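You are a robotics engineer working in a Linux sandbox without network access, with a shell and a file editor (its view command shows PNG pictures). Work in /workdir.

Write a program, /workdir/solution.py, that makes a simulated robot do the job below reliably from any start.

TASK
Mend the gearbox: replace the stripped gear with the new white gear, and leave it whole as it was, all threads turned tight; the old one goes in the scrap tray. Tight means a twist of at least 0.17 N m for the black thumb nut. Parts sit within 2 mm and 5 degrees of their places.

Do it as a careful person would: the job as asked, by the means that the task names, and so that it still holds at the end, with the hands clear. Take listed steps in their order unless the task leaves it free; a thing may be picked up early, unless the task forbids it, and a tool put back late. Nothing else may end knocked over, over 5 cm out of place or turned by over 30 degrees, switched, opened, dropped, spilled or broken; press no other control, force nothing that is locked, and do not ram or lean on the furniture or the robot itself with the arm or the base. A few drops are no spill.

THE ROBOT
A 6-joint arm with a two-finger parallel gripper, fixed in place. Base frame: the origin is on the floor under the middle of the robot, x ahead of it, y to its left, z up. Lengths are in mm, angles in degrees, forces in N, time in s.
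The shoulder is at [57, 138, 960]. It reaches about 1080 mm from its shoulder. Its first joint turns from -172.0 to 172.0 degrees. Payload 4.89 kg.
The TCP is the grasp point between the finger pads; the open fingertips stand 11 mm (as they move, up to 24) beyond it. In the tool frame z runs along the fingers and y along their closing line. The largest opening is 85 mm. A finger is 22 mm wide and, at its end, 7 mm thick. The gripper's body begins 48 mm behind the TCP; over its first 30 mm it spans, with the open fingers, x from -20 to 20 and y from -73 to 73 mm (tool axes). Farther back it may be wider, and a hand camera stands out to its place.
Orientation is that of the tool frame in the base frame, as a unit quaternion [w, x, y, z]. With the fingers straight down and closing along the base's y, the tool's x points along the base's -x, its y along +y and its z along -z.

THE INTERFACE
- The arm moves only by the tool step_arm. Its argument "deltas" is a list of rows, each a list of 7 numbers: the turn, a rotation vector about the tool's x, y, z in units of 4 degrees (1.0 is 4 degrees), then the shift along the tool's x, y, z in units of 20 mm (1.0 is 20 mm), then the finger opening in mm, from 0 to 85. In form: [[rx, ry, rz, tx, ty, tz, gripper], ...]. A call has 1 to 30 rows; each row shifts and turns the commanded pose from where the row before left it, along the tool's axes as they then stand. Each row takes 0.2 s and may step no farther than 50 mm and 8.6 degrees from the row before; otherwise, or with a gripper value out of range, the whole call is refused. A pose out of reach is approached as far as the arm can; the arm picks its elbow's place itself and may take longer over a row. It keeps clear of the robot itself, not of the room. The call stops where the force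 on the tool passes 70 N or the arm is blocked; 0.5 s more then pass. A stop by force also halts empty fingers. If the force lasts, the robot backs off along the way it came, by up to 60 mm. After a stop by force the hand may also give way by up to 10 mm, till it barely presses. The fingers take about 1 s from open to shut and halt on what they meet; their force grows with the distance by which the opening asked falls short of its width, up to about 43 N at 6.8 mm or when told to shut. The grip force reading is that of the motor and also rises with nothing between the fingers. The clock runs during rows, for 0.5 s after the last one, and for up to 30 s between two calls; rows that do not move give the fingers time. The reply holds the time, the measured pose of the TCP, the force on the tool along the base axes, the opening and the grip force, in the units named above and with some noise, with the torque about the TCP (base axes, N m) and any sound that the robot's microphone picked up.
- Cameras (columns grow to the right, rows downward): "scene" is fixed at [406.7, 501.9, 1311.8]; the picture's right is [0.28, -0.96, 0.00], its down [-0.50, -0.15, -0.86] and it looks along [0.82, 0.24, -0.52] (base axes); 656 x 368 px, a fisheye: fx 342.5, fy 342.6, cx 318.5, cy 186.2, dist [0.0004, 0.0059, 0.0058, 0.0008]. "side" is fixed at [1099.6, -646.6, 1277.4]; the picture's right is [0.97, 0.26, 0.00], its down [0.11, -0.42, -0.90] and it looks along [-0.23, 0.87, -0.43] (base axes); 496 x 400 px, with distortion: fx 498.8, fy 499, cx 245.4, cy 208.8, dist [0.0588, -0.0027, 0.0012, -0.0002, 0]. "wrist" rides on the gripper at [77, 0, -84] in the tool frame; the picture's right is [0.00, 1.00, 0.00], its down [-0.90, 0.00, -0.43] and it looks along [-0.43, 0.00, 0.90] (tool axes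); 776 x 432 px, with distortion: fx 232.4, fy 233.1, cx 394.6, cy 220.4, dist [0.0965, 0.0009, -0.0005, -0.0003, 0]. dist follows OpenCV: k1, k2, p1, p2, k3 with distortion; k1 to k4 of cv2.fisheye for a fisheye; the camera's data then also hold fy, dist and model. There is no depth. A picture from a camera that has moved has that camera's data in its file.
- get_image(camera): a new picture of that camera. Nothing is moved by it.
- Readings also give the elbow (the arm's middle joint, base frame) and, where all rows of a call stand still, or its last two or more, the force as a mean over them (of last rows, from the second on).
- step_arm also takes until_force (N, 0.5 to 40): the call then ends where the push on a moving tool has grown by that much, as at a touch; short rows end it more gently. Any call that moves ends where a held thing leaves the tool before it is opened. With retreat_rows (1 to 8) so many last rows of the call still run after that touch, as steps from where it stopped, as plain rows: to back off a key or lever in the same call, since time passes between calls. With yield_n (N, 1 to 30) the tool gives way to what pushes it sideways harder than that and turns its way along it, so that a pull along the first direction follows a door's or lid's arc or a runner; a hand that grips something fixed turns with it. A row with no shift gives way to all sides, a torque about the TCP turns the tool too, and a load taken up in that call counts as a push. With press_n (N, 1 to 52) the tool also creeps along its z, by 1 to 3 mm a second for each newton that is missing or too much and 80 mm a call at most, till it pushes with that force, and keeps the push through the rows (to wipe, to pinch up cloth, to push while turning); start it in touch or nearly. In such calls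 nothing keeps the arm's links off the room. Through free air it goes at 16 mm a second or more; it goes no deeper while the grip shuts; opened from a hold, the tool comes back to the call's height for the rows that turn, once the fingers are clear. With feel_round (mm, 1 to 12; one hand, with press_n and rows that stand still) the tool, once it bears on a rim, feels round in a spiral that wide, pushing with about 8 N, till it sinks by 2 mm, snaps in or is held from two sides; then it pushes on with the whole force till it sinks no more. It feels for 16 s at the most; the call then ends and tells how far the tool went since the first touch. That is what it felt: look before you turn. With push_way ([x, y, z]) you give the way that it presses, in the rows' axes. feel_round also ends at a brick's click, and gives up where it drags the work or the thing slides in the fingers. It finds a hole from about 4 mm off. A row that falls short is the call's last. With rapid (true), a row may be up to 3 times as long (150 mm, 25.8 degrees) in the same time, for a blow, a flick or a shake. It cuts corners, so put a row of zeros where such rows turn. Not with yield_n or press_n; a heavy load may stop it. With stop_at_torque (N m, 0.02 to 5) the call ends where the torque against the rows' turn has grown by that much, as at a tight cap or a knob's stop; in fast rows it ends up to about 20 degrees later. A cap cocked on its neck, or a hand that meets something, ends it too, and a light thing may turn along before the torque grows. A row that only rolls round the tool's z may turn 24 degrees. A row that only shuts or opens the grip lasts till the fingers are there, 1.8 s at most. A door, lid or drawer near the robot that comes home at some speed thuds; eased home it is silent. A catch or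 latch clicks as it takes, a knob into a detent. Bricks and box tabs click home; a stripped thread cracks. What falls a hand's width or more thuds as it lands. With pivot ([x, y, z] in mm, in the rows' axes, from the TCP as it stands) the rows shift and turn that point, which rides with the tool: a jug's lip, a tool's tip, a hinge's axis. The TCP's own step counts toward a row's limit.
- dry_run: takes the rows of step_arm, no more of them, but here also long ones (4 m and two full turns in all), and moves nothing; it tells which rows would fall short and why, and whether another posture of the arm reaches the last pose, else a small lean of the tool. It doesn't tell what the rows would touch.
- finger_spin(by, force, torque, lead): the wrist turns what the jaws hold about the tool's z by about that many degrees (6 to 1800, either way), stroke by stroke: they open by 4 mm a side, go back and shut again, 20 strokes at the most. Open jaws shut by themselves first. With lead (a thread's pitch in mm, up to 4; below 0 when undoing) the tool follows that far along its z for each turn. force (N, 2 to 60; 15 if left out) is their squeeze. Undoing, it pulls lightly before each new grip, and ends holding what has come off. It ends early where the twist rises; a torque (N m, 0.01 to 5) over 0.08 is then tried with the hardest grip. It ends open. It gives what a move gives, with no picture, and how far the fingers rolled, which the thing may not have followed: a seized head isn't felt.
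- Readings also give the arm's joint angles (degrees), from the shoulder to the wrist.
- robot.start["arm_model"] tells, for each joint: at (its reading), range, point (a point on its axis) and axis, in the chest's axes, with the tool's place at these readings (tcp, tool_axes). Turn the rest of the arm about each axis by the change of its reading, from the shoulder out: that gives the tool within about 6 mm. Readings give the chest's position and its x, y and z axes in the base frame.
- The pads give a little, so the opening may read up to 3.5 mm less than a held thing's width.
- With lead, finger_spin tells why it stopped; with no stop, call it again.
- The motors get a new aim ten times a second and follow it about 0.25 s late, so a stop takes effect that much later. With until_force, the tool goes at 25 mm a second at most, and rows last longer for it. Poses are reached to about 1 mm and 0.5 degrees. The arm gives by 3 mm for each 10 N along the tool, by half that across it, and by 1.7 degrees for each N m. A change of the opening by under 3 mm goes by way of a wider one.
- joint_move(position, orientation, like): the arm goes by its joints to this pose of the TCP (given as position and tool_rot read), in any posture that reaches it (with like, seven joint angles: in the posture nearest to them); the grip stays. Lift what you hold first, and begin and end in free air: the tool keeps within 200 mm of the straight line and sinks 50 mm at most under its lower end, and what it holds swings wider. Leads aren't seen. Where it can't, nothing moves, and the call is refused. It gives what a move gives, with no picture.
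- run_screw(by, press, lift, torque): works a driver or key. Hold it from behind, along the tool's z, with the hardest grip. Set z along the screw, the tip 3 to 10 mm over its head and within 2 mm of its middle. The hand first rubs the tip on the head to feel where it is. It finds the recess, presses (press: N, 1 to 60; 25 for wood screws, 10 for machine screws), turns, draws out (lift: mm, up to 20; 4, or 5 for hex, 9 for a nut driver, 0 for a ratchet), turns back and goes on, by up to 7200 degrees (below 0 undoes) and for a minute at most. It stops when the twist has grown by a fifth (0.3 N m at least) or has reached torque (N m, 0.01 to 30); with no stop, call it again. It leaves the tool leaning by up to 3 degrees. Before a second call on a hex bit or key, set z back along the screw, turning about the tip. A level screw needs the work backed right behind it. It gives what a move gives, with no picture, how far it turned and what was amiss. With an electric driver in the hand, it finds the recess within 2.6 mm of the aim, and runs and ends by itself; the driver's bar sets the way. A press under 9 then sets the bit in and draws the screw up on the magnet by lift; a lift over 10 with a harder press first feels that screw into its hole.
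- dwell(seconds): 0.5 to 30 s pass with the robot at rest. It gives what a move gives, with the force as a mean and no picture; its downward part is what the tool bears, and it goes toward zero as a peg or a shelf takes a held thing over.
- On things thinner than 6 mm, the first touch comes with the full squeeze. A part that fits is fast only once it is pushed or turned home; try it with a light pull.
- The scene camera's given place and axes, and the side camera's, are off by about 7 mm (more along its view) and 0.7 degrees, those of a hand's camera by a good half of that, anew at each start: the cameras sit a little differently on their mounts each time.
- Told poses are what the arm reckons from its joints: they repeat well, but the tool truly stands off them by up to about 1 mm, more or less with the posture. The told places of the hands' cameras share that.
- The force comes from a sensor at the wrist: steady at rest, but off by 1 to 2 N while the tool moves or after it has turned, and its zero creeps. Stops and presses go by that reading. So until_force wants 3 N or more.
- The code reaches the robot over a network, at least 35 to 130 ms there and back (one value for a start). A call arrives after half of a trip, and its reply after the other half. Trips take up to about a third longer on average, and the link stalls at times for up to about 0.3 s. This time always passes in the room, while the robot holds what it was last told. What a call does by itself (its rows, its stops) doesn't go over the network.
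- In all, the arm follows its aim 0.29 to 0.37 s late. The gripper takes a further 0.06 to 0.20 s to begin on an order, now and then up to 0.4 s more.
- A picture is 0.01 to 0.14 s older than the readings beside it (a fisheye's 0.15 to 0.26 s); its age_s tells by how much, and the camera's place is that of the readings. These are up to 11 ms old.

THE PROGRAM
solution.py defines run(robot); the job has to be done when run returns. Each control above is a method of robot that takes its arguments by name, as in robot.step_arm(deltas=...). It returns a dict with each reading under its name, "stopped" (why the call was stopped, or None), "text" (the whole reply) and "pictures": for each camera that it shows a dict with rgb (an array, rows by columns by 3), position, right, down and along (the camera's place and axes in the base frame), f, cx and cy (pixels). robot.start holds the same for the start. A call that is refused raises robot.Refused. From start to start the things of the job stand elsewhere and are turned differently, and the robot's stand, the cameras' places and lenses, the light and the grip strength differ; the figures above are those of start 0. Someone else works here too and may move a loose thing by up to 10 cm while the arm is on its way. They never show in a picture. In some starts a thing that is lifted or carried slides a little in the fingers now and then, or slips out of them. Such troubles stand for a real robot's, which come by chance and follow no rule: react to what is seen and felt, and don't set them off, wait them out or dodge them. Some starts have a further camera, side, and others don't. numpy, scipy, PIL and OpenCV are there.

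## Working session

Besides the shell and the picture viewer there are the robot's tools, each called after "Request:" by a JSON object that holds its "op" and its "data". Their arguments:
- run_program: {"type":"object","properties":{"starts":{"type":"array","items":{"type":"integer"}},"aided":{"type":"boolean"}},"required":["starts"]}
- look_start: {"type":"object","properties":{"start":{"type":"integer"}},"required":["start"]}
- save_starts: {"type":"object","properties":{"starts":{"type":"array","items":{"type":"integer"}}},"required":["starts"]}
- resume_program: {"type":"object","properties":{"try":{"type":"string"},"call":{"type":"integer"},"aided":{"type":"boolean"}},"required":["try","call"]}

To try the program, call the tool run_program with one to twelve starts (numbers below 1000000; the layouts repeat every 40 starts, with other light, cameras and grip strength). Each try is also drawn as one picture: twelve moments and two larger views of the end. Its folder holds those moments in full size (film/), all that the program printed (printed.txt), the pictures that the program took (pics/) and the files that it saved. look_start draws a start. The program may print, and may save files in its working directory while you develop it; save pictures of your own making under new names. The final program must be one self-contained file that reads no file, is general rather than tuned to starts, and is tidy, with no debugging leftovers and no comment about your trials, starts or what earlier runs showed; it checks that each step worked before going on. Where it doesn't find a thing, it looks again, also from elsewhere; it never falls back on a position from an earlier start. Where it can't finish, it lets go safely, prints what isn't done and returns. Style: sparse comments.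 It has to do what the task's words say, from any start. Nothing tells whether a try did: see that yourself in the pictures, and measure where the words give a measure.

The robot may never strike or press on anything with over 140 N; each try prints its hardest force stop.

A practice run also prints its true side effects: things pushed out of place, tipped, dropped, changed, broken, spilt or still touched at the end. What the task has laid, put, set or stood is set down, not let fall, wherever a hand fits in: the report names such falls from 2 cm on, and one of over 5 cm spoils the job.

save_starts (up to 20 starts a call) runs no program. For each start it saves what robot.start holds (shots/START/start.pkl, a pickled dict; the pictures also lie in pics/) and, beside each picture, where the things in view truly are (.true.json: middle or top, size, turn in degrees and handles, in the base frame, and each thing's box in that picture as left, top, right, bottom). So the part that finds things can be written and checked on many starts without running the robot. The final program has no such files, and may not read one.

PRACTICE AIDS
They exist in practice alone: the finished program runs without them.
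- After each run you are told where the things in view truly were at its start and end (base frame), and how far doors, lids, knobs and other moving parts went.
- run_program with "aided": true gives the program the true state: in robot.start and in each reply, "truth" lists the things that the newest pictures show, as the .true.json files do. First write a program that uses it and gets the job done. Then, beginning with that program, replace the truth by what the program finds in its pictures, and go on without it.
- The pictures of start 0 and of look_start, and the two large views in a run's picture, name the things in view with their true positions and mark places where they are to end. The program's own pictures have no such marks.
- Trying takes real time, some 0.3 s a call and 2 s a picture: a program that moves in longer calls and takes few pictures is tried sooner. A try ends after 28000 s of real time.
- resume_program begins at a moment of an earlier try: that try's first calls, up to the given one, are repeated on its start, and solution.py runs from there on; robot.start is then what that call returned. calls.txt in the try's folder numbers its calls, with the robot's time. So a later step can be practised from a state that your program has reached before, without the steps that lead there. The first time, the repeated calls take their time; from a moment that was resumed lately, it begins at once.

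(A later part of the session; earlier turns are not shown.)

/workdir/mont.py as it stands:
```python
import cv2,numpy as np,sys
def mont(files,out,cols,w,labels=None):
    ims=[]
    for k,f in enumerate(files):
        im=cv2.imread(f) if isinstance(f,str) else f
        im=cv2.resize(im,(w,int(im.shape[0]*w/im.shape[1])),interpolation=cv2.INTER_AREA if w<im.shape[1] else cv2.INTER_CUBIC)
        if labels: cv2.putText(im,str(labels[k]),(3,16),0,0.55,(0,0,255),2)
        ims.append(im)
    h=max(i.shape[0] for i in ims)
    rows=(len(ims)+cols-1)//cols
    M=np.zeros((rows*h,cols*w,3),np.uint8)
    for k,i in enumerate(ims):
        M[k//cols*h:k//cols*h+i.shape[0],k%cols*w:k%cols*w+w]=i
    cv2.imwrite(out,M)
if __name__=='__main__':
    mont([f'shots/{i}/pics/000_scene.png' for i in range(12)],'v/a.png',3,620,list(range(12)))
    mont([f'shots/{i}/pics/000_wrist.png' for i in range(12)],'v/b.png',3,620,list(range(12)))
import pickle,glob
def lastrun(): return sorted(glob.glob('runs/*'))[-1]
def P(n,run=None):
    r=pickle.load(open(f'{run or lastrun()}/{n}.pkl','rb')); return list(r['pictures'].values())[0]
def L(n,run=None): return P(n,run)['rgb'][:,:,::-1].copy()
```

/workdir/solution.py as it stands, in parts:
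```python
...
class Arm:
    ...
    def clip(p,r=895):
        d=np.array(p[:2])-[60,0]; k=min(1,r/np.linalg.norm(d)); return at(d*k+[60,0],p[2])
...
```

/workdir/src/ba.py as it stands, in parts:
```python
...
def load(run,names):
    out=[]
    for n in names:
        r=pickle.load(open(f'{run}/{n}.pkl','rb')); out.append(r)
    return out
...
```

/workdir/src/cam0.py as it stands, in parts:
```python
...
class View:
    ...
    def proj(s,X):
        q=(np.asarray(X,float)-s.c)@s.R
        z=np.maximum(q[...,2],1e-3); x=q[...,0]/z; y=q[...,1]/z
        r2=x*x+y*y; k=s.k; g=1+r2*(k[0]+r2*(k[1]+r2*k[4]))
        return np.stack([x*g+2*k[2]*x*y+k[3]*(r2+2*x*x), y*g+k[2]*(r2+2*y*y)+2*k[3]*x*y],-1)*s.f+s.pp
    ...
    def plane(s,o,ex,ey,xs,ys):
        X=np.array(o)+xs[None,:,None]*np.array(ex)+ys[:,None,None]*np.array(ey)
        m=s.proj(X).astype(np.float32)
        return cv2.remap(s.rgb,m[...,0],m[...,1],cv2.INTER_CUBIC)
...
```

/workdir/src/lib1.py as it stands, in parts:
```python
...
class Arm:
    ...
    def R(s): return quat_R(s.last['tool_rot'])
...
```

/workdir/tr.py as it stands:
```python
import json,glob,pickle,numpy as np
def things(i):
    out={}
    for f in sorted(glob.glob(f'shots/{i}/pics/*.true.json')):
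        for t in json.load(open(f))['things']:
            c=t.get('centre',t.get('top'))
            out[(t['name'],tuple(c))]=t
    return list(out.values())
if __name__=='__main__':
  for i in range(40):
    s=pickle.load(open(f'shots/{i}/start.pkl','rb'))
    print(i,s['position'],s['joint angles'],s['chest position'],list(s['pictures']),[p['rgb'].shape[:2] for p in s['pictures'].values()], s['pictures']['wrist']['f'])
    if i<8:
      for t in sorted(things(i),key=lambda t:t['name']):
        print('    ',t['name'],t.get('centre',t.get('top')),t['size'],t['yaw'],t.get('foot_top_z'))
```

```bash
cd /workdir
cat > /tmp/c.py <<'E'
import sys; sys.path.insert(0,'/workdir')
from src.ba import *
from tr import things
import colorsys
X,g=pickle.load(open('v/ba.pkl','rb'))
out={}
for s in X:
    x=X[s]; R=Rz(x[14]); o=np.r_[x[12:14],0]; T={}
    rs=load('runs/014_start%d'%s,['s0','s1','s2','c0','c1'])
    for r in rs: T.update({t['name']:t for t in r['truth']})
    for k,r in enumerate(rs):
        v=mk(r,x[:12]); im=cv2.GaussianBlur(v.rgb,(0,0),0.7)
        pts={'red':R@[-63,0,820]+o,'nut':R@[85,6,833]+o,'tray':np.array(T['tray scrap']['top']),'white':np.array(T['white gear']['centre'])+[-12,-12,-8]}
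        if k>2: pts.update({'deck':R@[90,-26,785]+o,'green':R@[46,-19,809]+o,'blue':R@[11,-19,801]+o,'tan':R@[-35,-15,793]+o,'desk':R@[0,-70,750]+o})
        if 'spares tray' in T: pts['mat']=np.array(T['spares tray']['centre'])+[0,45,0]
        for n,p in pts.items():
            q=v.proj(p)
            if 5<q[0]<770 and 5<q[1]<245:
                h,sa,va=colorsys.rgb_to_hsv(*(im[int(q[1]+.5),int(q[0]+.5)]/255)); out.setdefault(n,[]).append(((h*360+60)%360-60,sa,va))
np.set_printoptions(suppress=True,linewidth=200)
for n,a in out.items(): print(n,len(a),*np.percentile(a,[0,10,50,90,100],axis=0).T.round(2))
pol={}
for i in range(40):
    for t in things(i):
        c=np.array(t.get('centre',t.get('top')))-[60,0,0]
        if t['name'] in('gearbox frame','white gear','scrap tray','spares tray') or (t.get('foot_top_z') or [0,0])[1]>800 and np.hypot(*c[:2])<1250 and 'gear' not in t['name']: pol.setdefault((t['name'],),[]).append((np.hypot(*c[:2]),np.degrees(np.arctan2(c[1],c[0])),t['foot_top_z'][1]))
for n,a in pol.items(): print(n,len(a),*np.percentile(a,[0,10,50,90,100],axis=0).T.round(0))
E
python /tmp/c.py
```

```text
red 39 [-17.33  -8.46  -3.48  -0.98   0.82] [0.4  0.46 0.59 0.65 0.67] [0.6  0.69 0.84 0.92 0.97]
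nut 37 [208.   211.83 217.5  222.27 227.14] [0.1  0.11 0.19 0.33 0.35] [0.25 0.31 0.41 0.58 0.67]
tray 28 [-7.76 -4.9  -0.97  1.05  3.81] [0.47 0.5  0.54 0.56 0.57] [0.6  0.63 0.71 0.89 0.94]
mat 24 [204.83 208.81 214.54 216.62 217.5 ] [0.04 0.07 0.46 0.56 0.58] [0.62 0.68 0.85 0.95 1.  ]
white 25 [  0.    18.   187.83 206.03 210.  ] [0.   0.   0.05 0.11 0.15] [0.73 0.77 0.91 1.   1.  ]
deck 16 [210.   210.6  214.43 220.53 222.  ] [0.13 0.17 0.22 0.36 0.38] [0.33 0.35 0.46 0.56 0.62]
green 16 [141.   144.29 149.62 155.37 158.36] [0.33 0.34 0.47 0.55 0.55] [0.3  0.33 0.42 0.53 0.57]
blue 16 [220.68 220.94 221.6  222.71 223.45] [0.56 0.59 0.64 0.72 0.73] [0.36 0.39 0.49 0.76 0.79]
tan 16 [35.17 37.98 44.59 58.43 64.8 ] [0.15 0.16 0.25 0.32 0.35] [0.37 0.38 0.5  0.57 0.68]
desk 16 [18.37 19.2  20.51 24.6  27.79] [0.48 0.48 0.56 0.6  0.61] [0.62 0.65 0.78 0.99 1.  ]
('gearbox frame',) 40 [655. 699. 783. 857. 885.] [26. 30. 36. 41. 44.] [826. 826. 826. 826. 826.]
('white gear',) 40 [643. 673. 760. 893. 951.] [27. 37. 52. 60. 62.] [779. 779. 783. 783. 783.]
('black thumb nut',) 80 [612. 704. 797. 874. 905.] [19. 27. 36. 46. 50.] [833. 833. 833. 833. 833.]
('spares tray',) 9 [690. 707. 728. 797. 823.] [51. 51. 56. 59. 61.] [758. 758. 758. 758. 758.]
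('scrap tray',) 10 [682. 699. 758. 797. 817.] [12. 16. 21. 28. 43.] [770. 770. 770. 770. 770.]
```

```bash
cd /workdir && ls runs/014_start4/pics | head -6; cat runs/014_start4/pics/00*_wrist.json | head -c 900; echo; head -12 runs/014_start4/calls.txt; grep -h -o "\['[^]]*\]" runs/01[0-3]_start0/printed.txt runs/00[5-9]*/printed.txt | sed 's/[0-9.]\+/N/g' | sort | uniq -c | sort -rn | head -20; python -c "
from mont import *
from src.cam0 import *
import pickle
ims=[]
for s in (4,6,10,11,14,16,21,5):
    r=pickle.load(open('runs/014_start%d/w0.pkl'%s,'rb')); t=[t for t in r['truth'] if t['name']=='white gear'][0]
    v=View(r['pictures']['wrist']); a=np.radians(t['yaw']); xs=np.arange(-38,38,0.16)
    ims.append(v.plane([*t['centre'][:2],t['foot_top_z'][0]+6],[np.cos(a),np.sin(a),0],[np.sin(a),-np.cos(a),0],xs,xs)[:,:,::-1].copy())
mont(ims,'v/a.png',4,475)
"
```

```text
000_scene.json
000_scene.png
000_side.json
000_side.png
000_wrist.json
000_wrist.png
{"position": [298.9, 347.2, 1109.5], "right": [0.0009, 1.0, 0.0004], "down": [0.9027, -0.0009, 0.4303], "along": [0.4303, -0.0001, -0.9027], "f": 232.4, "cx": 394.6, "cy": 220.4, "fy": 233.1, "dist": [0.0965, 0.0009, -0.0005, -0.0003, 0], "model": "radial", "age_s": 0.034}{"position": [499.7, 561.1, 1129.3], "right": [-0.7876, 0.6162, -0.0007], "down": [0.556, 0.7111, 0.4303], "along": [0.2656, 0.3386, -0.9026], "f": 232.4, "cx": 394.6, "cy": 220.4, "fy": 233.1, "dist": [0.0965, 0.0009, -0.0005, -0.0003, 0], "model": "radial", "age_s": 0.038}{"position": [637.8, 418.6, 1129.4], "right": [-0.5862, 0.8101, 0.0055], "down": [0.7323, 0.527, 0.4313], "along": [0.3465, 0.2568, -0.9022], "f": 232.4, "cx": 394.6, "cy": 220.4, "fy": 233.1, "dist": [0.0965, 0.0009, -0.0005, -0.0003, 0], "model": "radial", "age_s": 0.039}{"position":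 [731.0, 243.5, 1130.0], "right": [-0.3415, 0.9399, -0.0024], "dow
1 2.5 s step_arm
2 2.6 s get_image
3 4.5 s step_arm
4 4.6 s get_image
5 6.5 s step_arm
6 6.6 s get_image
7 9.4 s step_arm
8 11.5 s step_arm
9 11.6 s get_image
10 12.7 s step_arm
11 13.8 s step_arm
12 13.9 s get_image
     16 ['mean force: [N, N, -N]
     13 ['mean force: [-N, N, -N]
      8 ['mean force: [N, -N, -N]
      6 ['mean force: [-N, -N, N]
      4 ['stopped in row N: the held thing left the tool; the commanded pose is now the measured one']
      4 ['out of reach, approached as far as the arm can: row N (row N: joint N at its end (N is at the shoulder); short by N mm and N degrees)']
      3 ['mean force: [N, -N, N]
      2 ['mean force: [N, N, N]
      2 ['mean force', 'fingers rolled', 'strokes']
      1 ['stopped in row N: the torque grew by the amount asked; the commanded pose is now the measured one']
      1 ['mean force: [-N, -N, -N]
      1 ['fingers rolled: -N', 'strokes: N', 'stopped: it has come off its thread and is still held']
      1 ['fingers rolled', 'strokes']
```

View /workdir/v/a.png

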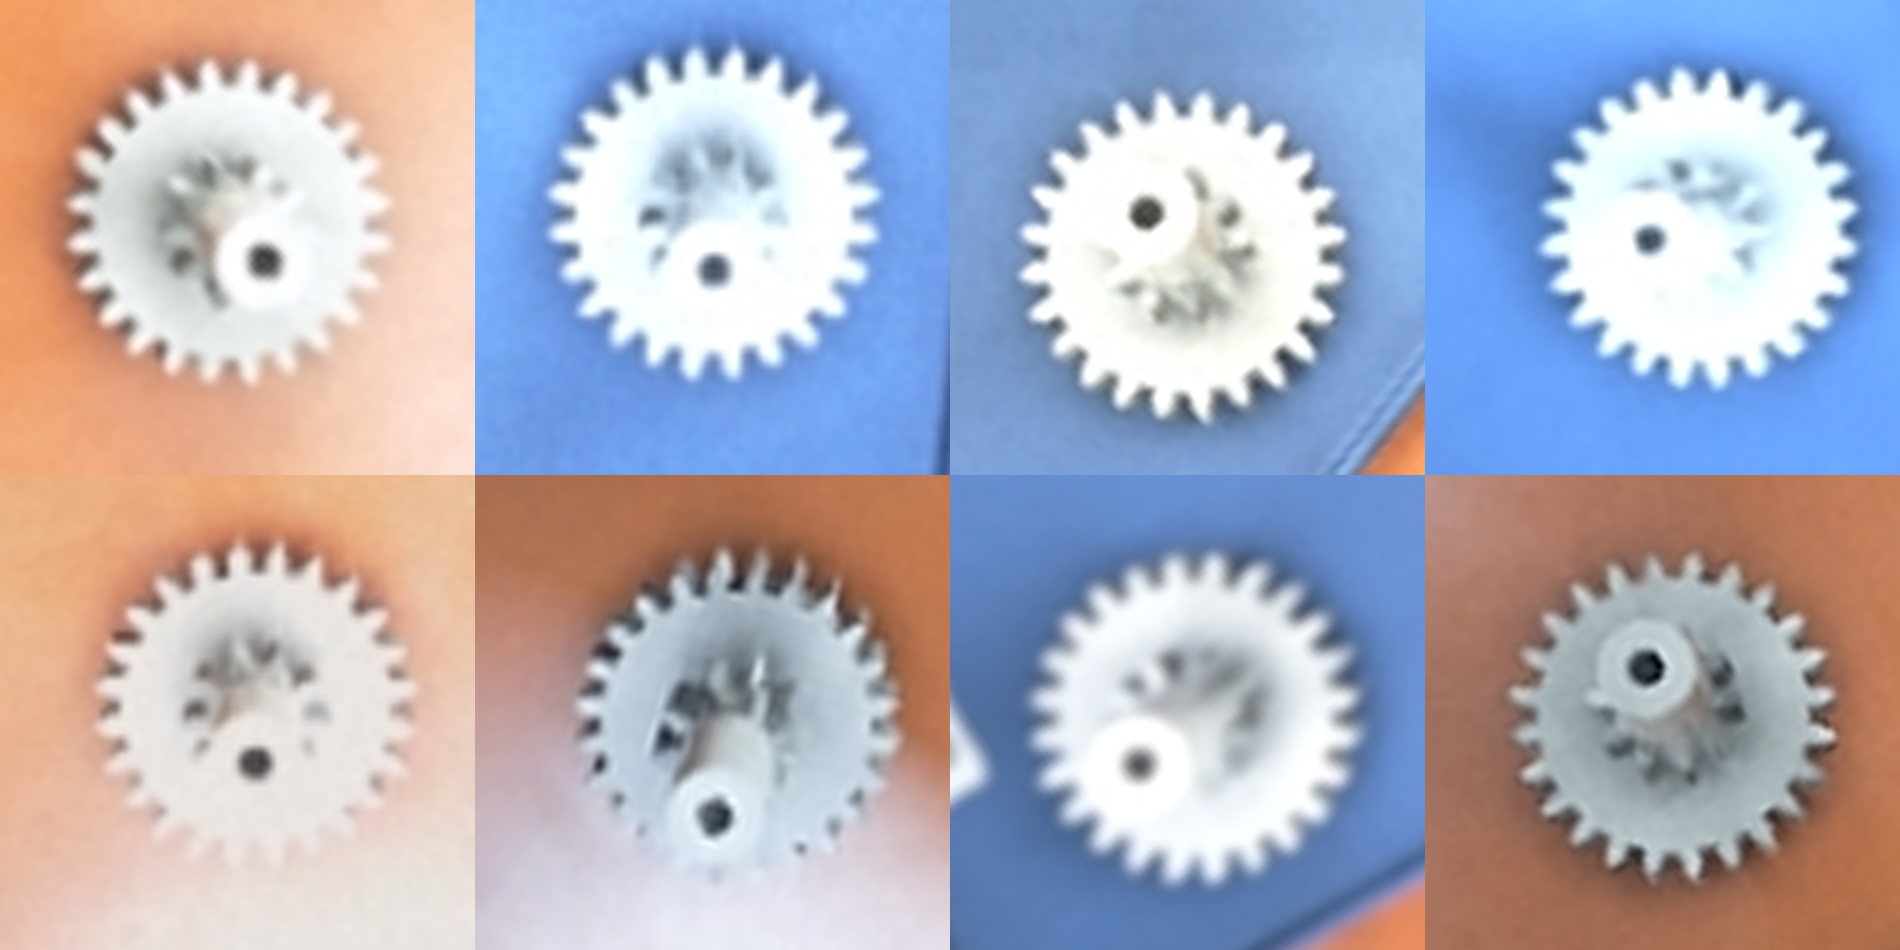

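```bash
cd /workdir && cat > src/p1_vision.py <<'E'
"""Mend the gearbox: swap its stripped gear for the new white one.

Lengths are in mm and angles in degrees. A pose is (x, y, z of the foot, yaw).
"""
import cv2
import numpy as np
from scipy.spatial.transform import Rotation

DESK = 750.0
TRAY_FLOOR = 4.0
ARM_AXIS = np.array([60.0, 0.0])
UPRIGHT_REACH = 902.0
TRAVEL = DESK + 136
SURVEY_HEIGHT = DESK + 297
CAMERA_OFFSET = 77.0
ROLL_LIMIT = 168.0
THREAD_PITCH = 0.8
TIGHT = 0.28

RED, GREEN, BLUE = np.eye(3)
LIGHT = np.full(3, 0.5)
ANY = np.zeros(3)
UP = np.array([0.0, 0.0, 1.0])


# Geometry

def wrap(angle, period=360.0):
    return (angle + period / 2) % period - period / 2


def direction(angle):
    a = np.radians(angle)
    return np.stack([np.cos(a), np.sin(a), 0 * a], -1)


def turn(angle):
    return np.array([direction(angle), direction(angle + 90.0), UP]).T


def at(point, z):
    return np.array([point[0], point[1], z], float)


def to_world(pose, points):
    return np.asarray(points, float) @ turn(pose[3]).T + pose[:3]


def to_body(pose, points):
    return (np.asarray(points, float) - pose[:3]) @ turn(pose[3])


def apart(a, b):
    return np.linalg.norm(np.asarray(a)[..., :2] - np.asarray(b)[..., :2], axis=-1)


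def bearing(point, origin=ARM_AXIS):
    return np.degrees(np.arctan2(point[1] - origin[1], point[0] - origin[0]))


def lattice(centre, radius, cell):
    steps = np.arange(-round(radius / cell), round(radius / cell) + 1) * float(cell)
    x, y = np.meshgrid(steps, steps)
    return np.stack([x, y, 0 * x], -1) + np.asarray(centre, float)[:3]


def small_turn(degrees):
    return cv2.Rodrigues(np.radians(degrees))[0]


# Shapes. An edge is a row of: place, outward normal, colour change outward, wall height.

def edges(points, normals, change, wall):
    return np.c_[points, normals, np.tile([*change, wall], (len(points), 1))]


def line(start, end, count, change, wall=0.0):
    along = np.subtract(end, start)
    normal = np.cross(along, UP) / np.linalg.norm(along)
    points = start + np.outer(np.arange(1, count + 1) / (count + 1), along)
    return edges(points, np.tile(normal, (count, 1)), change, wall)


def rectangle(us, vs, z, counts, change, wall=0.0):
    corners = [(us[0], vs[0], z), (us[1], vs[0], z), (us[1], vs[1], z), (us[0], vs[1], z)]
    return np.vstack([line(corners[k], corners[(k + 1) % 4], counts[k % 2], change, wall)
                      for k in range(4)])


def circle(u, z, radius, count, change, wall=0.0):
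    normals = direction(np.arange(count) * 360.0 / count)
    return edges(normals * radius + [u, 0, z], normals, change, wall)


def flanks():
    middles = 7.5 + 15.0 * np.arange(24)
    return np.vstack([edges(23.8 * direction(middles + side * 3.3) + 6 * UP,
                            direction(middles + side * 75.0), ANY, np.inf) for side in (-1, 1)])


class Shape:
    """A few edges to search by, many edges to measure by, and boxes that may hide them."""

    def __init__(self, rough, fine, solids=(), yaws=(0.0,)):
        self.rough, self.fine = np.vstack(rough), np.vstack(fine)
        self.solids, self.yaws = list(solids), yaws

    def plus(self, other, offset):
        shift = np.r_[offset, np.zeros(7)]
        solids = self.solids + [np.add(box, offset) for box in other.solids]
        return Shape([self.rough, other.rough + shift], [self.fine, other.fine + shift],
                     solids, self.yaws)

    def hides(self, points, eye, beyond):
        way = points - eye + 1e-9
        hidden = np.zeros(len(points), bool)
        for low, high in self.solids:
            a, b = (low - eye) / way, (high - eye) / way
            enter, leave = np.minimum(a, b).max(1), np.maximum(a, b).min(1)
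            hidden |= (enter < leave) & ((enter < 1) | beyond)
        return hidden

    def seen_from(self, eye):
        rows = self.fine.copy()
        points, normals, walls = rows[:, :3], rows[:, 3:6], rows[:, 9]
        facing = ((eye - points) * normals).sum(1) / (eye[2] - points[:, 2])
        hidden = self.hides(points - normals, eye, False)
        hidden |= np.isinf(walls) & (facing > 0.03)
        points[:, 2] -= np.where(np.isfinite(walls) & (facing > 0), walls, 0)
        hidden |= self.hides(points + 1.5 * normals, eye, walls > 0)
        return rows[~hidden]


SHAFTS = (-23.15, 11.3, 45.75)
STUDS = (-85.0, 85.0)
ALL_ROUND = np.arange(0.0, 360.0, 3.0)

FRAME = Shape(
    [rectangle((-108, 108), (-40, 40), 0, (8, 4), RED),
     rectangle((-100, 100), (-33, 33), 35, (8, 4), RED),
     rectangle((-81, -35), (-31, -23), 35, (5, 1), -LIGHT)],
    [rectangle((-108, 108), (-40, 40), 4, (10, 8), RED, 4),
     rectangle((-99.8, 99.8), (-32.85, 32.85), 35.2, (30, 14), RED, np.inf),
     rectangle((-81.3, -34.9), (-30.8, -23.35), 35.6, (16, 6), -LIGHT)],
    [[(-108, -40, 0.5), (108, 40, 3.5)], [(-100, -33, 4), (100, 33, 35)],
     [(-91, -6, 35), (-79, 6, 67)], [(79, -6, 35), (91, 6, 67)]],
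    ALL_ROUND)
GEARED_FRAME = Shape([FRAME.rough], [FRAME.fine],
                     FRAME.solids + [[(u - 18, -24, z), (u + 18, 24, z + 6)]
                                     for u, z in zip(SHAFTS, (37, 45, 53))], ALL_ROUND)
COVER_MARKS = Shape(
    [rectangle((-70, -56), (-11, 11), 3, (2, 4), GREEN - RED)],
    [rectangle((-70, -56), (-11, 11), 3.3, (6, 10), GREEN - RED)]
    + [circle(u, 3, 2.85, 16, LIGHT) for u in SHAFTS],
    [[(-96, -13, 0.3), (96, 13, 2.7)], [(-47, 11, 3), (47, 13, 14)],
     [(-47, -13, 3), (47, -11, 14)]])
COVER = Shape(
    [COVER_MARKS.rough, rectangle((-96, 96), (-13, 13), 3, (10, 3), RED - BLUE)],
    [rectangle((-70, -56), (-11, 11), 3.3, (6, 10), GREEN - RED),
     rectangle((-96, 96), (-13, 13), 3, (30, 6), ANY, np.inf)]
    + [circle(u, 3, 2.75, 12, ANY) for u in SHAFTS + STUDS],
    COVER_MARKS.solids, np.arange(0.0, 360.0, 2.0))
NUT_BORE = Shape([circle(0, 12, 12.5, 12, RED)], [circle(0, 12.6, 2.55, 16, 2 * LIGHT)],
                 [[(-11, -7, 4), (11, 7, 12)], [(-7, -11, 4), (7, 11, 12)]])
NUT = Shape([NUT_BORE.rough], [NUT_BORE.fine, circle(0, 12.6, 11.6, 32, RED, np.inf)])
TRAY = Shape([rectangle((-55, 55), (-55, 55), 15, (6, 6), 2 * GREEN - BLUE)],
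             [rectangle((-55, 55), (-55, 55), 19, (12, 12), 2 * GREEN - BLUE, np.inf)],
             yaws=np.arange(0.0, 90.0, 5.0))
COVERED_FRAME = GEARED_FRAME.plus(COVER_MARKS, (0, 0, 67))
GEARBOX = COVERED_FRAME.plus(NUT_BORE, (STUDS[0], 0, 70)).plus(NUT_BORE, (STUDS[1], 0, 70))


def gear_shape(height, change):
    return Shape([circle(0, 6, 23, 24, change)], [flanks(), circle(0, height, 2.7, 24, ANY)])


# Pictures

class View:
    """A picture of the wrist camera. `mount` corrects its turn, its place and the hand's tilt."""

    def __init__(self, picture, hand, axes, opening, mount):
        self.rgb = cv2.GaussianBlur(np.asarray(picture["rgb"], np.float32), (0, 0), 0.6)
        self.focal = np.array([picture["f"], picture.get("fy", picture["f"])])
        self.middle = np.array([picture["cx"], picture["cy"]]) - 0.4
        self.dist = np.array(picture.get("dist", np.zeros(5)), float)
        self.told_eye = np.array(picture["position"], float)
        self.told_axes = np.array([picture["right"], picture["down"], picture["along"]], float).T
        self.hand, self.hand_axes = hand, axes
        self.set_mount(mount)
        self.open = np.zeros(self.rgb.shape[:2], np.uint8)
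        self.open[4:-35, 4:-4] = 1
        tip = 25 - 13 * (opening / 85) ** 2.5
        outline = [(x * wide, opening / 2 + out, z) for x in (-1, 1) for wide, out, z in
                   ((12.5, -1, tip), (12.5, 9, tip), (14, -1, -50), (14, 18, tip - 30))]
        knuckle = [(x * 18, y, z) for x in (-1, 1) for y, z in
                   ((opening / 2, -50), (opening / 2 + 12, tip - 36), (75, -45), (75, -65))]
        for side in (-1, 1):
            for corners in (outline, knuckle):
                self.mask(hand + np.multiply(corners, [1, side, 1]) @ axes.T)

    def set_mount(self, mount):
        tilt = small_turn([mount[6], mount[7], 0.0])
        self.eye = self.hand + tilt @ (self.told_eye + self.told_axes @ mount[3:6] - self.hand)
        self.axes = tilt @ self.told_axes @ small_turn(mount[:3])

    def mask(self, corners):
        pixels = np.clip(self.project(corners), -3000, 3000).round().astype(np.int32)
        cv2.fillConvexPoly(self.open, cv2.convexHull(pixels), 0)

    def project(self, points):
        q = (points - self.eye) @ self.axes
        depth = np.maximum(q[..., 2], 1.0)
        x, y = np.clip(q[..., 0] / depth, -5, 5), np.clip(q[..., 1] / depth, -5, 5)
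        k1, k2, p1, p2, k3 = self.dist
        r2 = x * x + y * y
        gain = 1 + r2 * (k1 + r2 * (k2 + r2 * k3))
        bent = [x * gain + 2 * p1 * x * y + p2 * (r2 + 2 * x * x),
                y * gain + p1 * (r2 + 2 * y * y) + 2 * p2 * x * y]
        return np.stack(bent, -1) * self.focal + self.middle

    def sample(self, image, pixels, how=cv2.INTER_CUBIC):
        grid = np.float32(pixels).reshape(-1, pixels.shape[-2], 2)
        values = cv2.remap(image, grid, None, how, borderMode=cv2.BORDER_REPLICATE)
        return values.reshape(pixels.shape[:-1] + image.shape[2:])

    def colours(self, points):
        return self.sample(self.rgb, self.project(points))

    def shows(self, points):
        return self.sample(self.open, self.project(points), cv2.INTER_NEAREST) > 0


def scan(view, shape, centre, radius, count=4, cell=3.0):
    """Search round `centre` for the shape's rough edges; give the best (score, pose) pairs."""
    rough = shape.rough
    margin = int(apart(rough, (0, 0)).max() / cell) + 3
    size = 2 * round(radius / cell) + 1
    planes, layers = {}, {}
    for z in set(rough[:, 2]):
        points = lattice(centre[:3] + z * UP, (size // 2 + margin) * cell, cell)
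        planes[z] = np.where(view.shows(points)[..., None], view.colours(points), np.nan)
    for key in {(row[2], *row[6:9]) for row in rough}:
        layers[key] = np.float32(planes[key[0]] @ key[1:] / 40)
    best = np.full((size, size), -1.0, np.float32)
    best_yaw = np.zeros((size, size), np.float32)
    for yaw in shape.yaws:
        total = np.zeros((size, size), np.float32)
        middles = rough[:, :3] @ turn(yaw).T / cell + margin
        normals = rough[:, 3:6] @ turn(yaw).T * 1.3
        for row, (x0, y0, _), (x1, y1, _) in zip(rough, np.rint(middles - normals).astype(int),
                                                 np.rint(middles + normals).astype(int)):
            layer = layers[(row[2], *row[6:9])]
            rise = layer[y1:y1 + size, x1:x1 + size] - layer[y0:y0 + size, x0:x0 + size]
            total += np.fmin(np.fmax(rise, -0.1), 1.0)
        best_yaw[total > best] = yaw
        best = np.maximum(best, total)
    found = []
    for _ in range(count):
        i, j = np.unravel_index(best.argmax(), best.shape)
        offset = np.array([j - size // 2, i - size // 2, 0]) * cell
        found.append((best[i, j] / len(rough), np.r_[centre[:3] + offset, best_yaw[i, j]]))
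        cv2.circle(best, (int(j), int(i)), 4, -1.0, -1)
    return found


class Match:
    """Where a view shows a shape's edges, sought within `reach` pixels of a given pose."""

    def __init__(self, view, shape, pose, reach):
        self.view = view
        rows = shape.seen_from(to_body(pose, view.eye))
        world = to_world(pose, rows[:, :3])
        outward = rows[:, 3:6] @ turn(pose[3]).T
        pixels = view.project(world)
        along = view.project(world + 0.1 * np.cross(UP, outward)) - pixels
        normals = np.c_[-along[:, 1], along[:, 0]]
        normals /= np.linalg.norm(normals, axis=1, keepdims=True) + 1e-12
        steps = np.arange(-reach - 1, reach + 1.01, 0.25)
        strips = view.sample(view.rgb, pixels[:, None] + steps[:, None] * normals[:, None])
        rise = strips[:, 6:] - strips[:, :-6]
        change = rows[:, None, 6:9]
        strength = np.where(change.any(2), (rise * change).sum(2), np.linalg.norm(rise, axis=2))
        steps = steps[4:-4]
        before, here, after = strength[:, :-2], strength[:, 1:-1], strength[:, 2:]
        peaks = here * ((here >= before) & (here >= after))
        pick = np.arange(len(rows)), (peaks / (1 + (steps / reach) ** 2)).argmax(1)
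        bend = np.minimum((before - 2 * here + after)[pick], -1e-6)
        offsets = steps[pick[1]] + 0.125 * (before - after)[pick] / bend
        shown = view.shows(world)
        hit = shown & (peaks[pick] > 6)
        self.shown = int(shown.sum())
        self.close = int((hit & (abs(offsets) < 0.9)).sum())
        self.points, self.normals = rows[hit, :3], normals[hit]
        self.targets = (pixels + offsets[:, None] * normals)[hit]

    def errors(self, pose):
        pixels = self.view.project(to_world(pose, self.points))
        return ((pixels - self.targets) * self.normals).sum(1)


def solve(errors, start, prior, spread, scale):
    """Robust least squares, with each unknown held near `prior` according to its `spread`."""
    values = np.array(start, float)
    hold = (0.3 / np.maximum(spread, 1e-4)) ** 2
    for _ in range(4):
        now = errors(values)
        slopes = np.array([errors(values + 1e-3 * step) - now
                           for step in np.eye(len(values))]).T / 1e-3
        weighted = slopes.T / (1 + (now / scale) ** 2)
        values -= np.linalg.solve(weighted @ slopes + np.diag(hold),
                                  weighted @ now + hold * (values - prior))
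    return values


def agreement(views, shape, pose):
    """The share of the edges in sight that are where they should be, in the worst view."""
    matches = [Match(view, shape, pose, 2.0) for view in views]
    return min(m.close / max(m.shown, min(30, len(shape.fine) / 2)) for m in matches)


def fit(views, shape, pose, spread=(9, 9, 0, 9), reaches=(6, 4, 2.5, 1.5, 1.5)):
    """Refine a pose; give it with its agreement."""
    prior = pose = np.array(pose, float)
    for reach in reaches:
        matches = [Match(view, shape, pose, reach) for view in views]
        pose = solve(lambda p: np.concatenate([m.errors(p) for m in matches]),
                     pose, prior, spread, reach / 3)
    return pose, agreement(views, shape, pose)


def fit_mount(views, shape, pose):
    """Find the camera's mount and the shape's pose together, from views at several headings."""
    def errors(values):
        for match in matches:
            match.view.set_mount(values[4:])
        return np.concatenate([match.errors(values[:4]) for match in matches])

    prior = values = np.r_[pose, np.zeros(8)]
    spread = [20, 20, 0, 20, 0.3, 0.3, 0.3, 4, 4, 4, 0.1, 0.1]
    matches = [Match(view, shape, fit([view], shape, pose, (9, 9, 3, 3), (12, 8, 5, 3))[0], 3)
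               for view in views]
    for scale, reach in ((6, 3), (1, 2), (0.6, 1.5), (0.4, 1.5), (0.4, 1.5)):
        values = solve(errors, values, prior, spread, scale)
        errors(values)
        matches = [Match(view, shape, values[:4], reach) for view in views]
    return values[4:], values[:4], agreement(views, shape, values[:4])


def ripple(view, centres, radius, teeth):
    """How the colour goes up and down `teeth` times round each centre, and how evenly."""
    angles = np.arange(teeth * 6) * 60.0 / teeth
    points = centres[:, None] + radius * direction(angles)
    colours = view.colours(points)
    shown = view.shows(points)
    shown &= np.roll(shown, 3, 1) & np.roll(shown, -3, 1)
    swing = colours - (np.roll(colours, 3, 1) + np.roll(colours, -3, 1)) / 2
    swing *= (shown / (np.linalg.norm(swing, axis=2) + 12))[..., None]
    wave = np.einsum("nac,a->nc", swing, np.exp(1j * np.radians(angles * teeth)))
    return wave * 2 / np.maximum(shown.sum(1), teeth * 2)[:, None]


def find_teeth(view, pose, radius=6.0):
    """Centre a gear on its ring of teeth and turn it to face a gap; give the ring's clearness."""
    centre = pose[:3] + 6 * UP
    for span, cell in ((radius, 1.0), (min(radius, 0.8), 0.2)):
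        centres = lattice(centre, span, cell).reshape(-1, 3)
        waves = ripple(view, centres, 23.6, 24)
        best = np.linalg.norm(waves, axis=1).argmax()
        centre, wave = centres[best], waves[best]
    rays = direction(np.arange(0.0, 360.0, 2.5))
    shown = view.shows(centre + 19.5 * rays) & view.shows(centre + 23 * rays)
    tooth = (view.colours(centre + 19.5 * rays) - view.colours(centre + 23 * rays))[shown].sum(0)
    gap = np.degrees(np.angle(wave @ tooth)) / 24 + 7.5
    return np.r_[centre - 6 * UP, pose[3] + wrap(gap - pose[3], 15)], np.linalg.norm(wave)


def pinion_yaw(view, pose):
    """The yaw at which a gap of the wheel lines up with a tooth of the pinion on it."""
    wave = sum(ripple(view, pose[None, :3] + 15 * UP, radius, 10).sum() for radius in (9, 10.3))
    yaws = pose[3] + 15.0 * np.arange(12)
    return yaws[abs(wrap(yaws - np.degrees(np.angle(wave)) / 10, 36)).argmin()]


def hsv(rgb):
    """Hue from -60 to 300, saturation and brightness."""
    rgb = np.float32(np.clip(rgb, 0, 255)) / 255
    values = cv2.cvtColor(rgb.reshape(1, -1, 3), cv2.COLOR_RGB2HSV).reshape(rgb.shape)
    return (values[..., 0] + 60) % 360 - 60, values[..., 1], values[..., 2]


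def colour_name(view, centre, radius):
    points = centre + radius * direction(np.arange(0.0, 360.0, 10.0))
    shown = view.shows(points)
    if not shown.any():
        return None
    hue, saturation, brightness = hsv(np.median(view.colours(points)[shown], axis=0))
    if saturation > 0.2 and 100 < hue < 180:
        return "green"
    if saturation > 0.42 and 200 < hue < 250 and brightness > 0.3:
        return "blue"
    if saturation > 0.14 and 30 < hue < 80:
        return "tan"
    if saturation > 0.25 and hue <= 30:
        return "red" if hue < 10 else "orange"
    return "grey"
E
cat > src/dev.py <<'E'
import sys,pickle,glob,json,time; sys.path.insert(0,'/workdir')
for f in sorted(glob.glob('/workdir/src/p[0-9]_*.py')): exec(compile(open(f).read(),f,'exec'))
from mont import mont
np.set_printoptions(suppress=True,linewidth=200,precision=2)
def ld(run,n,mount=np.zeros(8)):
    r=pickle.load(open(f'/workdir/runs/{run}/{n}.pkl','rb')); d=r['reading']; q=d['tool_rot']
    v=View(r['pictures']['wrist'],np.array(d['position']),Rotation.from_quat([*q[1:],q[0]]).as_matrix(),d['opening'],mount)
    v.T=tposes(r.get('truth',[])); return v
def tposes(truth):
    T={}
    for t in truth:
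        if 'foot_top_z' in t: T[t['name']+('2' if t['name'] in T else '')]=np.array([*t['centre'][:2],t['foot_top_z'][0],t['yaw']],float)
    return T
def draw(v,items=(),k=2,mask=True,crop=None):
    im=v.rgb[:,:,::-1].copy()
    if mask: im[v.open==0]=im[v.open==0]*0.7+[0,60,0]
    im=cv2.resize(im,None,fx=k,fy=k,interpolation=cv2.INTER_CUBIC).clip(0,255).astype(np.uint8)
    for sh,p in items:
        rows=sh.seen_from(to_body(p,v.eye)); W=to_world(p,rows[:,:3])
        for q in v.project(W[v.shows(W)]): cv2.circle(im,tuple(int(x) for x in np.rint(q*k+(k-1)/2)),1+k//3,(0,0,255),-1)
        m=Match(v,sh,p,2)
        for q,e in zip(v.project(to_world(p,m.points)),m.errors(p)): cv2.circle(im,tuple(int(x) for x in np.rint(q*k+(k-1)/2)),1+k//3,(0,255,0) if abs(e)<.9 else (255,0,255),-1)
    if crop is not None:
        c=v.project(np.array(crop[0][:3]))*k; im=cv2.getRectSubPix(im,(int(crop[1]*k),int(crop[1]*k)),(float(c[0]),float(c[1])))
    return im
E
cat > /tmp/t.py <<'E'
exec(open('/workdir/src/dev.py').read())
ims=[]
WH=gear_shape(29,-GREEN)
for s in (4,5,6,10,11,14,16,21):
    run='014_start%d'%s; print(s)
    for n in ('s0','s1','s2'):
        v=ld(run,n); c=at(v.hand,DESK); t=time.time(); out=''
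        for name,sh in (('gearbox frame',GEARBOX),('scrap tray',TRAY),('white gear',WH)):
            out+=' | '
            for sc,p in scan(v,sh,c,300,2 if sh is not WH else 3):
                if sh is WH: p,q=find_teeth(v,p)
                else: p,q=fit([v],sh,p,(9,9,2,9))
                e=apart(p,v.T[name]) if name in v.T else 999
                out+=' %s%.2f/%.2f'%('*' if e<15 else ' ',sc,q)
        print('  ',out,'%.1fs'%(time.time()-t))
    V=[ld(run,'c%d'%k) for k in range(5)]; p0=V[0].T['gearbox frame']; t=time.time()
    m,p,q=fit_mount(V,GEARBOX,p0+[2,-2,0,1]); print('   ',m,p-p0,round(q,2),V[1].project(V[1].hand+V[1].hand_axes@[0,0,15]),'%.1fs'%(time.time()-t))
    if s==6:
        ims=[draw(v,[(GEARBOX,p)]) for v in (V[1],V[4],ld(run,'nA',m),ld(run,'tray',m))]
mont(ims,'v/a.png',2,990)
E
python /tmp/t.py
```

```text
4
    |  *0.79/0.97 *0.55/0.33 |   0.69/0.50  0.68/0.38 |   0.80/0.14  0.77/0.16  0.77/0.32 1.1s
    |  *0.83/0.97 *0.60/0.39 |   0.90/0.97  0.79/0.64 |  *0.95/1.15  0.74/0.16  0.69/0.17 1.0s
    |  *0.64/0.99 *0.57/0.34 |  *0.98/0.92  0.79/0.62 |  *0.69/1.19  0.69/0.16  0.68/0.11 1.0s
    [ 0.3   0.02 -0.13 -1.33  3.32  1.82  0.08 -0.01] [ 1.07  0.04  0.   -0.31] 0.81 [398.4  266.57] 0.3s
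5
    |  *0.52/0.99 *0.44/0.34 |   0.57/0.33  0.51/0.12 |  *0.95/1.07  0.58/0.33  0.52/0.31 1.1s
    |  *0.74/0.99 *0.55/0.44 |   0.90/0.54  0.79/0.42 |  *1.00/1.09  0.70/0.20  0.69/0.34 1.0s
    |  *0.75/0.98 *0.56/0.39 |  *0.96/1.00  0.64/0.71 |  *0.81/1.00  0.61/0.16  0.60/0.17 1.1s
    [ 0.15 -0.29  0.1   1.31  0.16  1.55  0.05 -0.12] [-0.02 -0.99 -0.   -0.5 ] 0.81 [393.3  273.16] 0.3s
6
    |  *0.49/0.92 *0.48/0.58 |   0.68/0.29  0.65/0.36 |  *1.00/1.06  0.54/0.19  0.53/0.21 1.0s
    |  *0.81/0.89 *0.66/0.39 |   0.85/0.71  0.80/0.50 |  *0.97/1.10  0.83/0.10  0.76/0.10 1.0s
    |  *0.66/0.98 *0.53/0.41 |  *0.95/0.97  0.72/0.58 |   0.77/0.22  0.74/0.10  0.71/0.23 0.9s
    [-0.39 -0.19  0.71 -0.1  -0.91  4.16  0.25 -0.16] [-1.17  0.44 -0.   -0.74] 0.87 [396.97 274.19] 0.3s
10
    |  *0.64/0.97 *0.49/0.46 |   0.62/0.54  0.62/0.21 |  *1.00/1.15  0.70/0.34  0.65/0.22 1.0s
    |  *0.83/0.99 *0.56/0.35 |   0.85/0.62  0.76/0.33 |  *1.00/1.16  0.73/0.18  0.70/0.15 1.0s
    |  *0.76/0.99 *0.65/0.37 |  *1.00/0.97  0.69/0.42 |   0.74/0.15  0.66/0.16  0.59/0.25 1.0s
    [-0.07  0.27 -0.24 -2.91  1.5   2.69  0.07  0.14] [-0.41  0.98  0.   -0.04] 0.84 [398.69 266.89] 0.3s
11
    |  *0.62/0.79  0.52/0.27 |   0.68/0.36  0.63/0.58 |  *0.99/1.14  0.64/0.25  0.59/0.40 1.0s
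    |  *0.81/0.95  0.55/0.38 |   0.94/0.94  0.85/0.97 |  *0.98/1.13  0.85/0.14  0.80/0.14 1.0s
    |  *0.81/0.86  0.60/0.34 |  *1.00/0.97  0.78/0.50 |   0.73/0.18  0.72/0.06  0.71/0.19 1.0s
    [-0.09 -0.74  0.33  2.01  5.   -2.83  0.38 -0.18] [ 0.34 -0.2   0.   -0.48] 0.84 [395.43 260.21] 0.3s
14
    |  *0.73/1.00 *0.56/0.38 |   0.71/0.46  0.60/0.62 |  *0.99/1.09  0.68/0.15  0.65/0.27 1.0s
    |  *0.76/0.92 *0.61/0.56 |  *0.84/1.00  0.75/0.64 |  *1.00/1.14  0.76/0.14  0.72/0.13 1.0s
    |  *0.70/0.94 *0.61/0.49 |  *0.90/0.94  0.72/0.33 |  *0.97/1.16  0.65/0.12  0.63/0.05 1.1s
    [-0.16  0.04 -0.31 -1.75 -0.46 -0.78  0.18 -0.08] [-0.75  1.57  0.   -0.04] 0.87 [395.43 270.66] 0.3s
16
    |  *0.73/0.96 *0.51/0.47 |   0.64/0.33  0.59/0.39 |  *0.92/0.68  0.52/0.18  0.52/0.25 1.0s
    |  *0.75/0.94  0.61/0.38 |  *0.72/0.83  0.70/0.36 |   0.70/0.20  0.64/0.21  0.63/0.12 0.9s
    |  *0.66/0.95 *0.52/0.39 |  *0.89/0.97  0.72/0.38 |   0.64/0.09  0.64/0.09  0.60/0.16 0.9s
    [ 0.14  0.17 -0.2  -4.37 -0.35 -1.13  0.12 -0.17] [-0.02  1.01  0.    0.68] 0.89 [401.52 270.07] 0.3s
21
    |  *0.78/0.95  0.60/0.44 |   0.66/0.53  0.66/1.00 |  *1.00/0.58  0.72/0.12  0.65/0.07 1.0s
    |  *0.72/0.85  0.62/0.41 |  *0.95/1.00  0.66/0.69 |   0.70/0.07  0.68/0.13  0.65/0.08 0.9s
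    |   0.39/0.26  0.38/0.21 |  *0.83/1.00  0.59/0.67 |   0.63/0.06  0.63/0.05  0.61/0.08 1.0s
    [ 0.11 -0.27 -0.27 -0.3  -1.04  1.48  0.07 -0.12] [-1.39 -0.26 -0.    0.49] 0.93 [395.42 275.35] 0.3s
```

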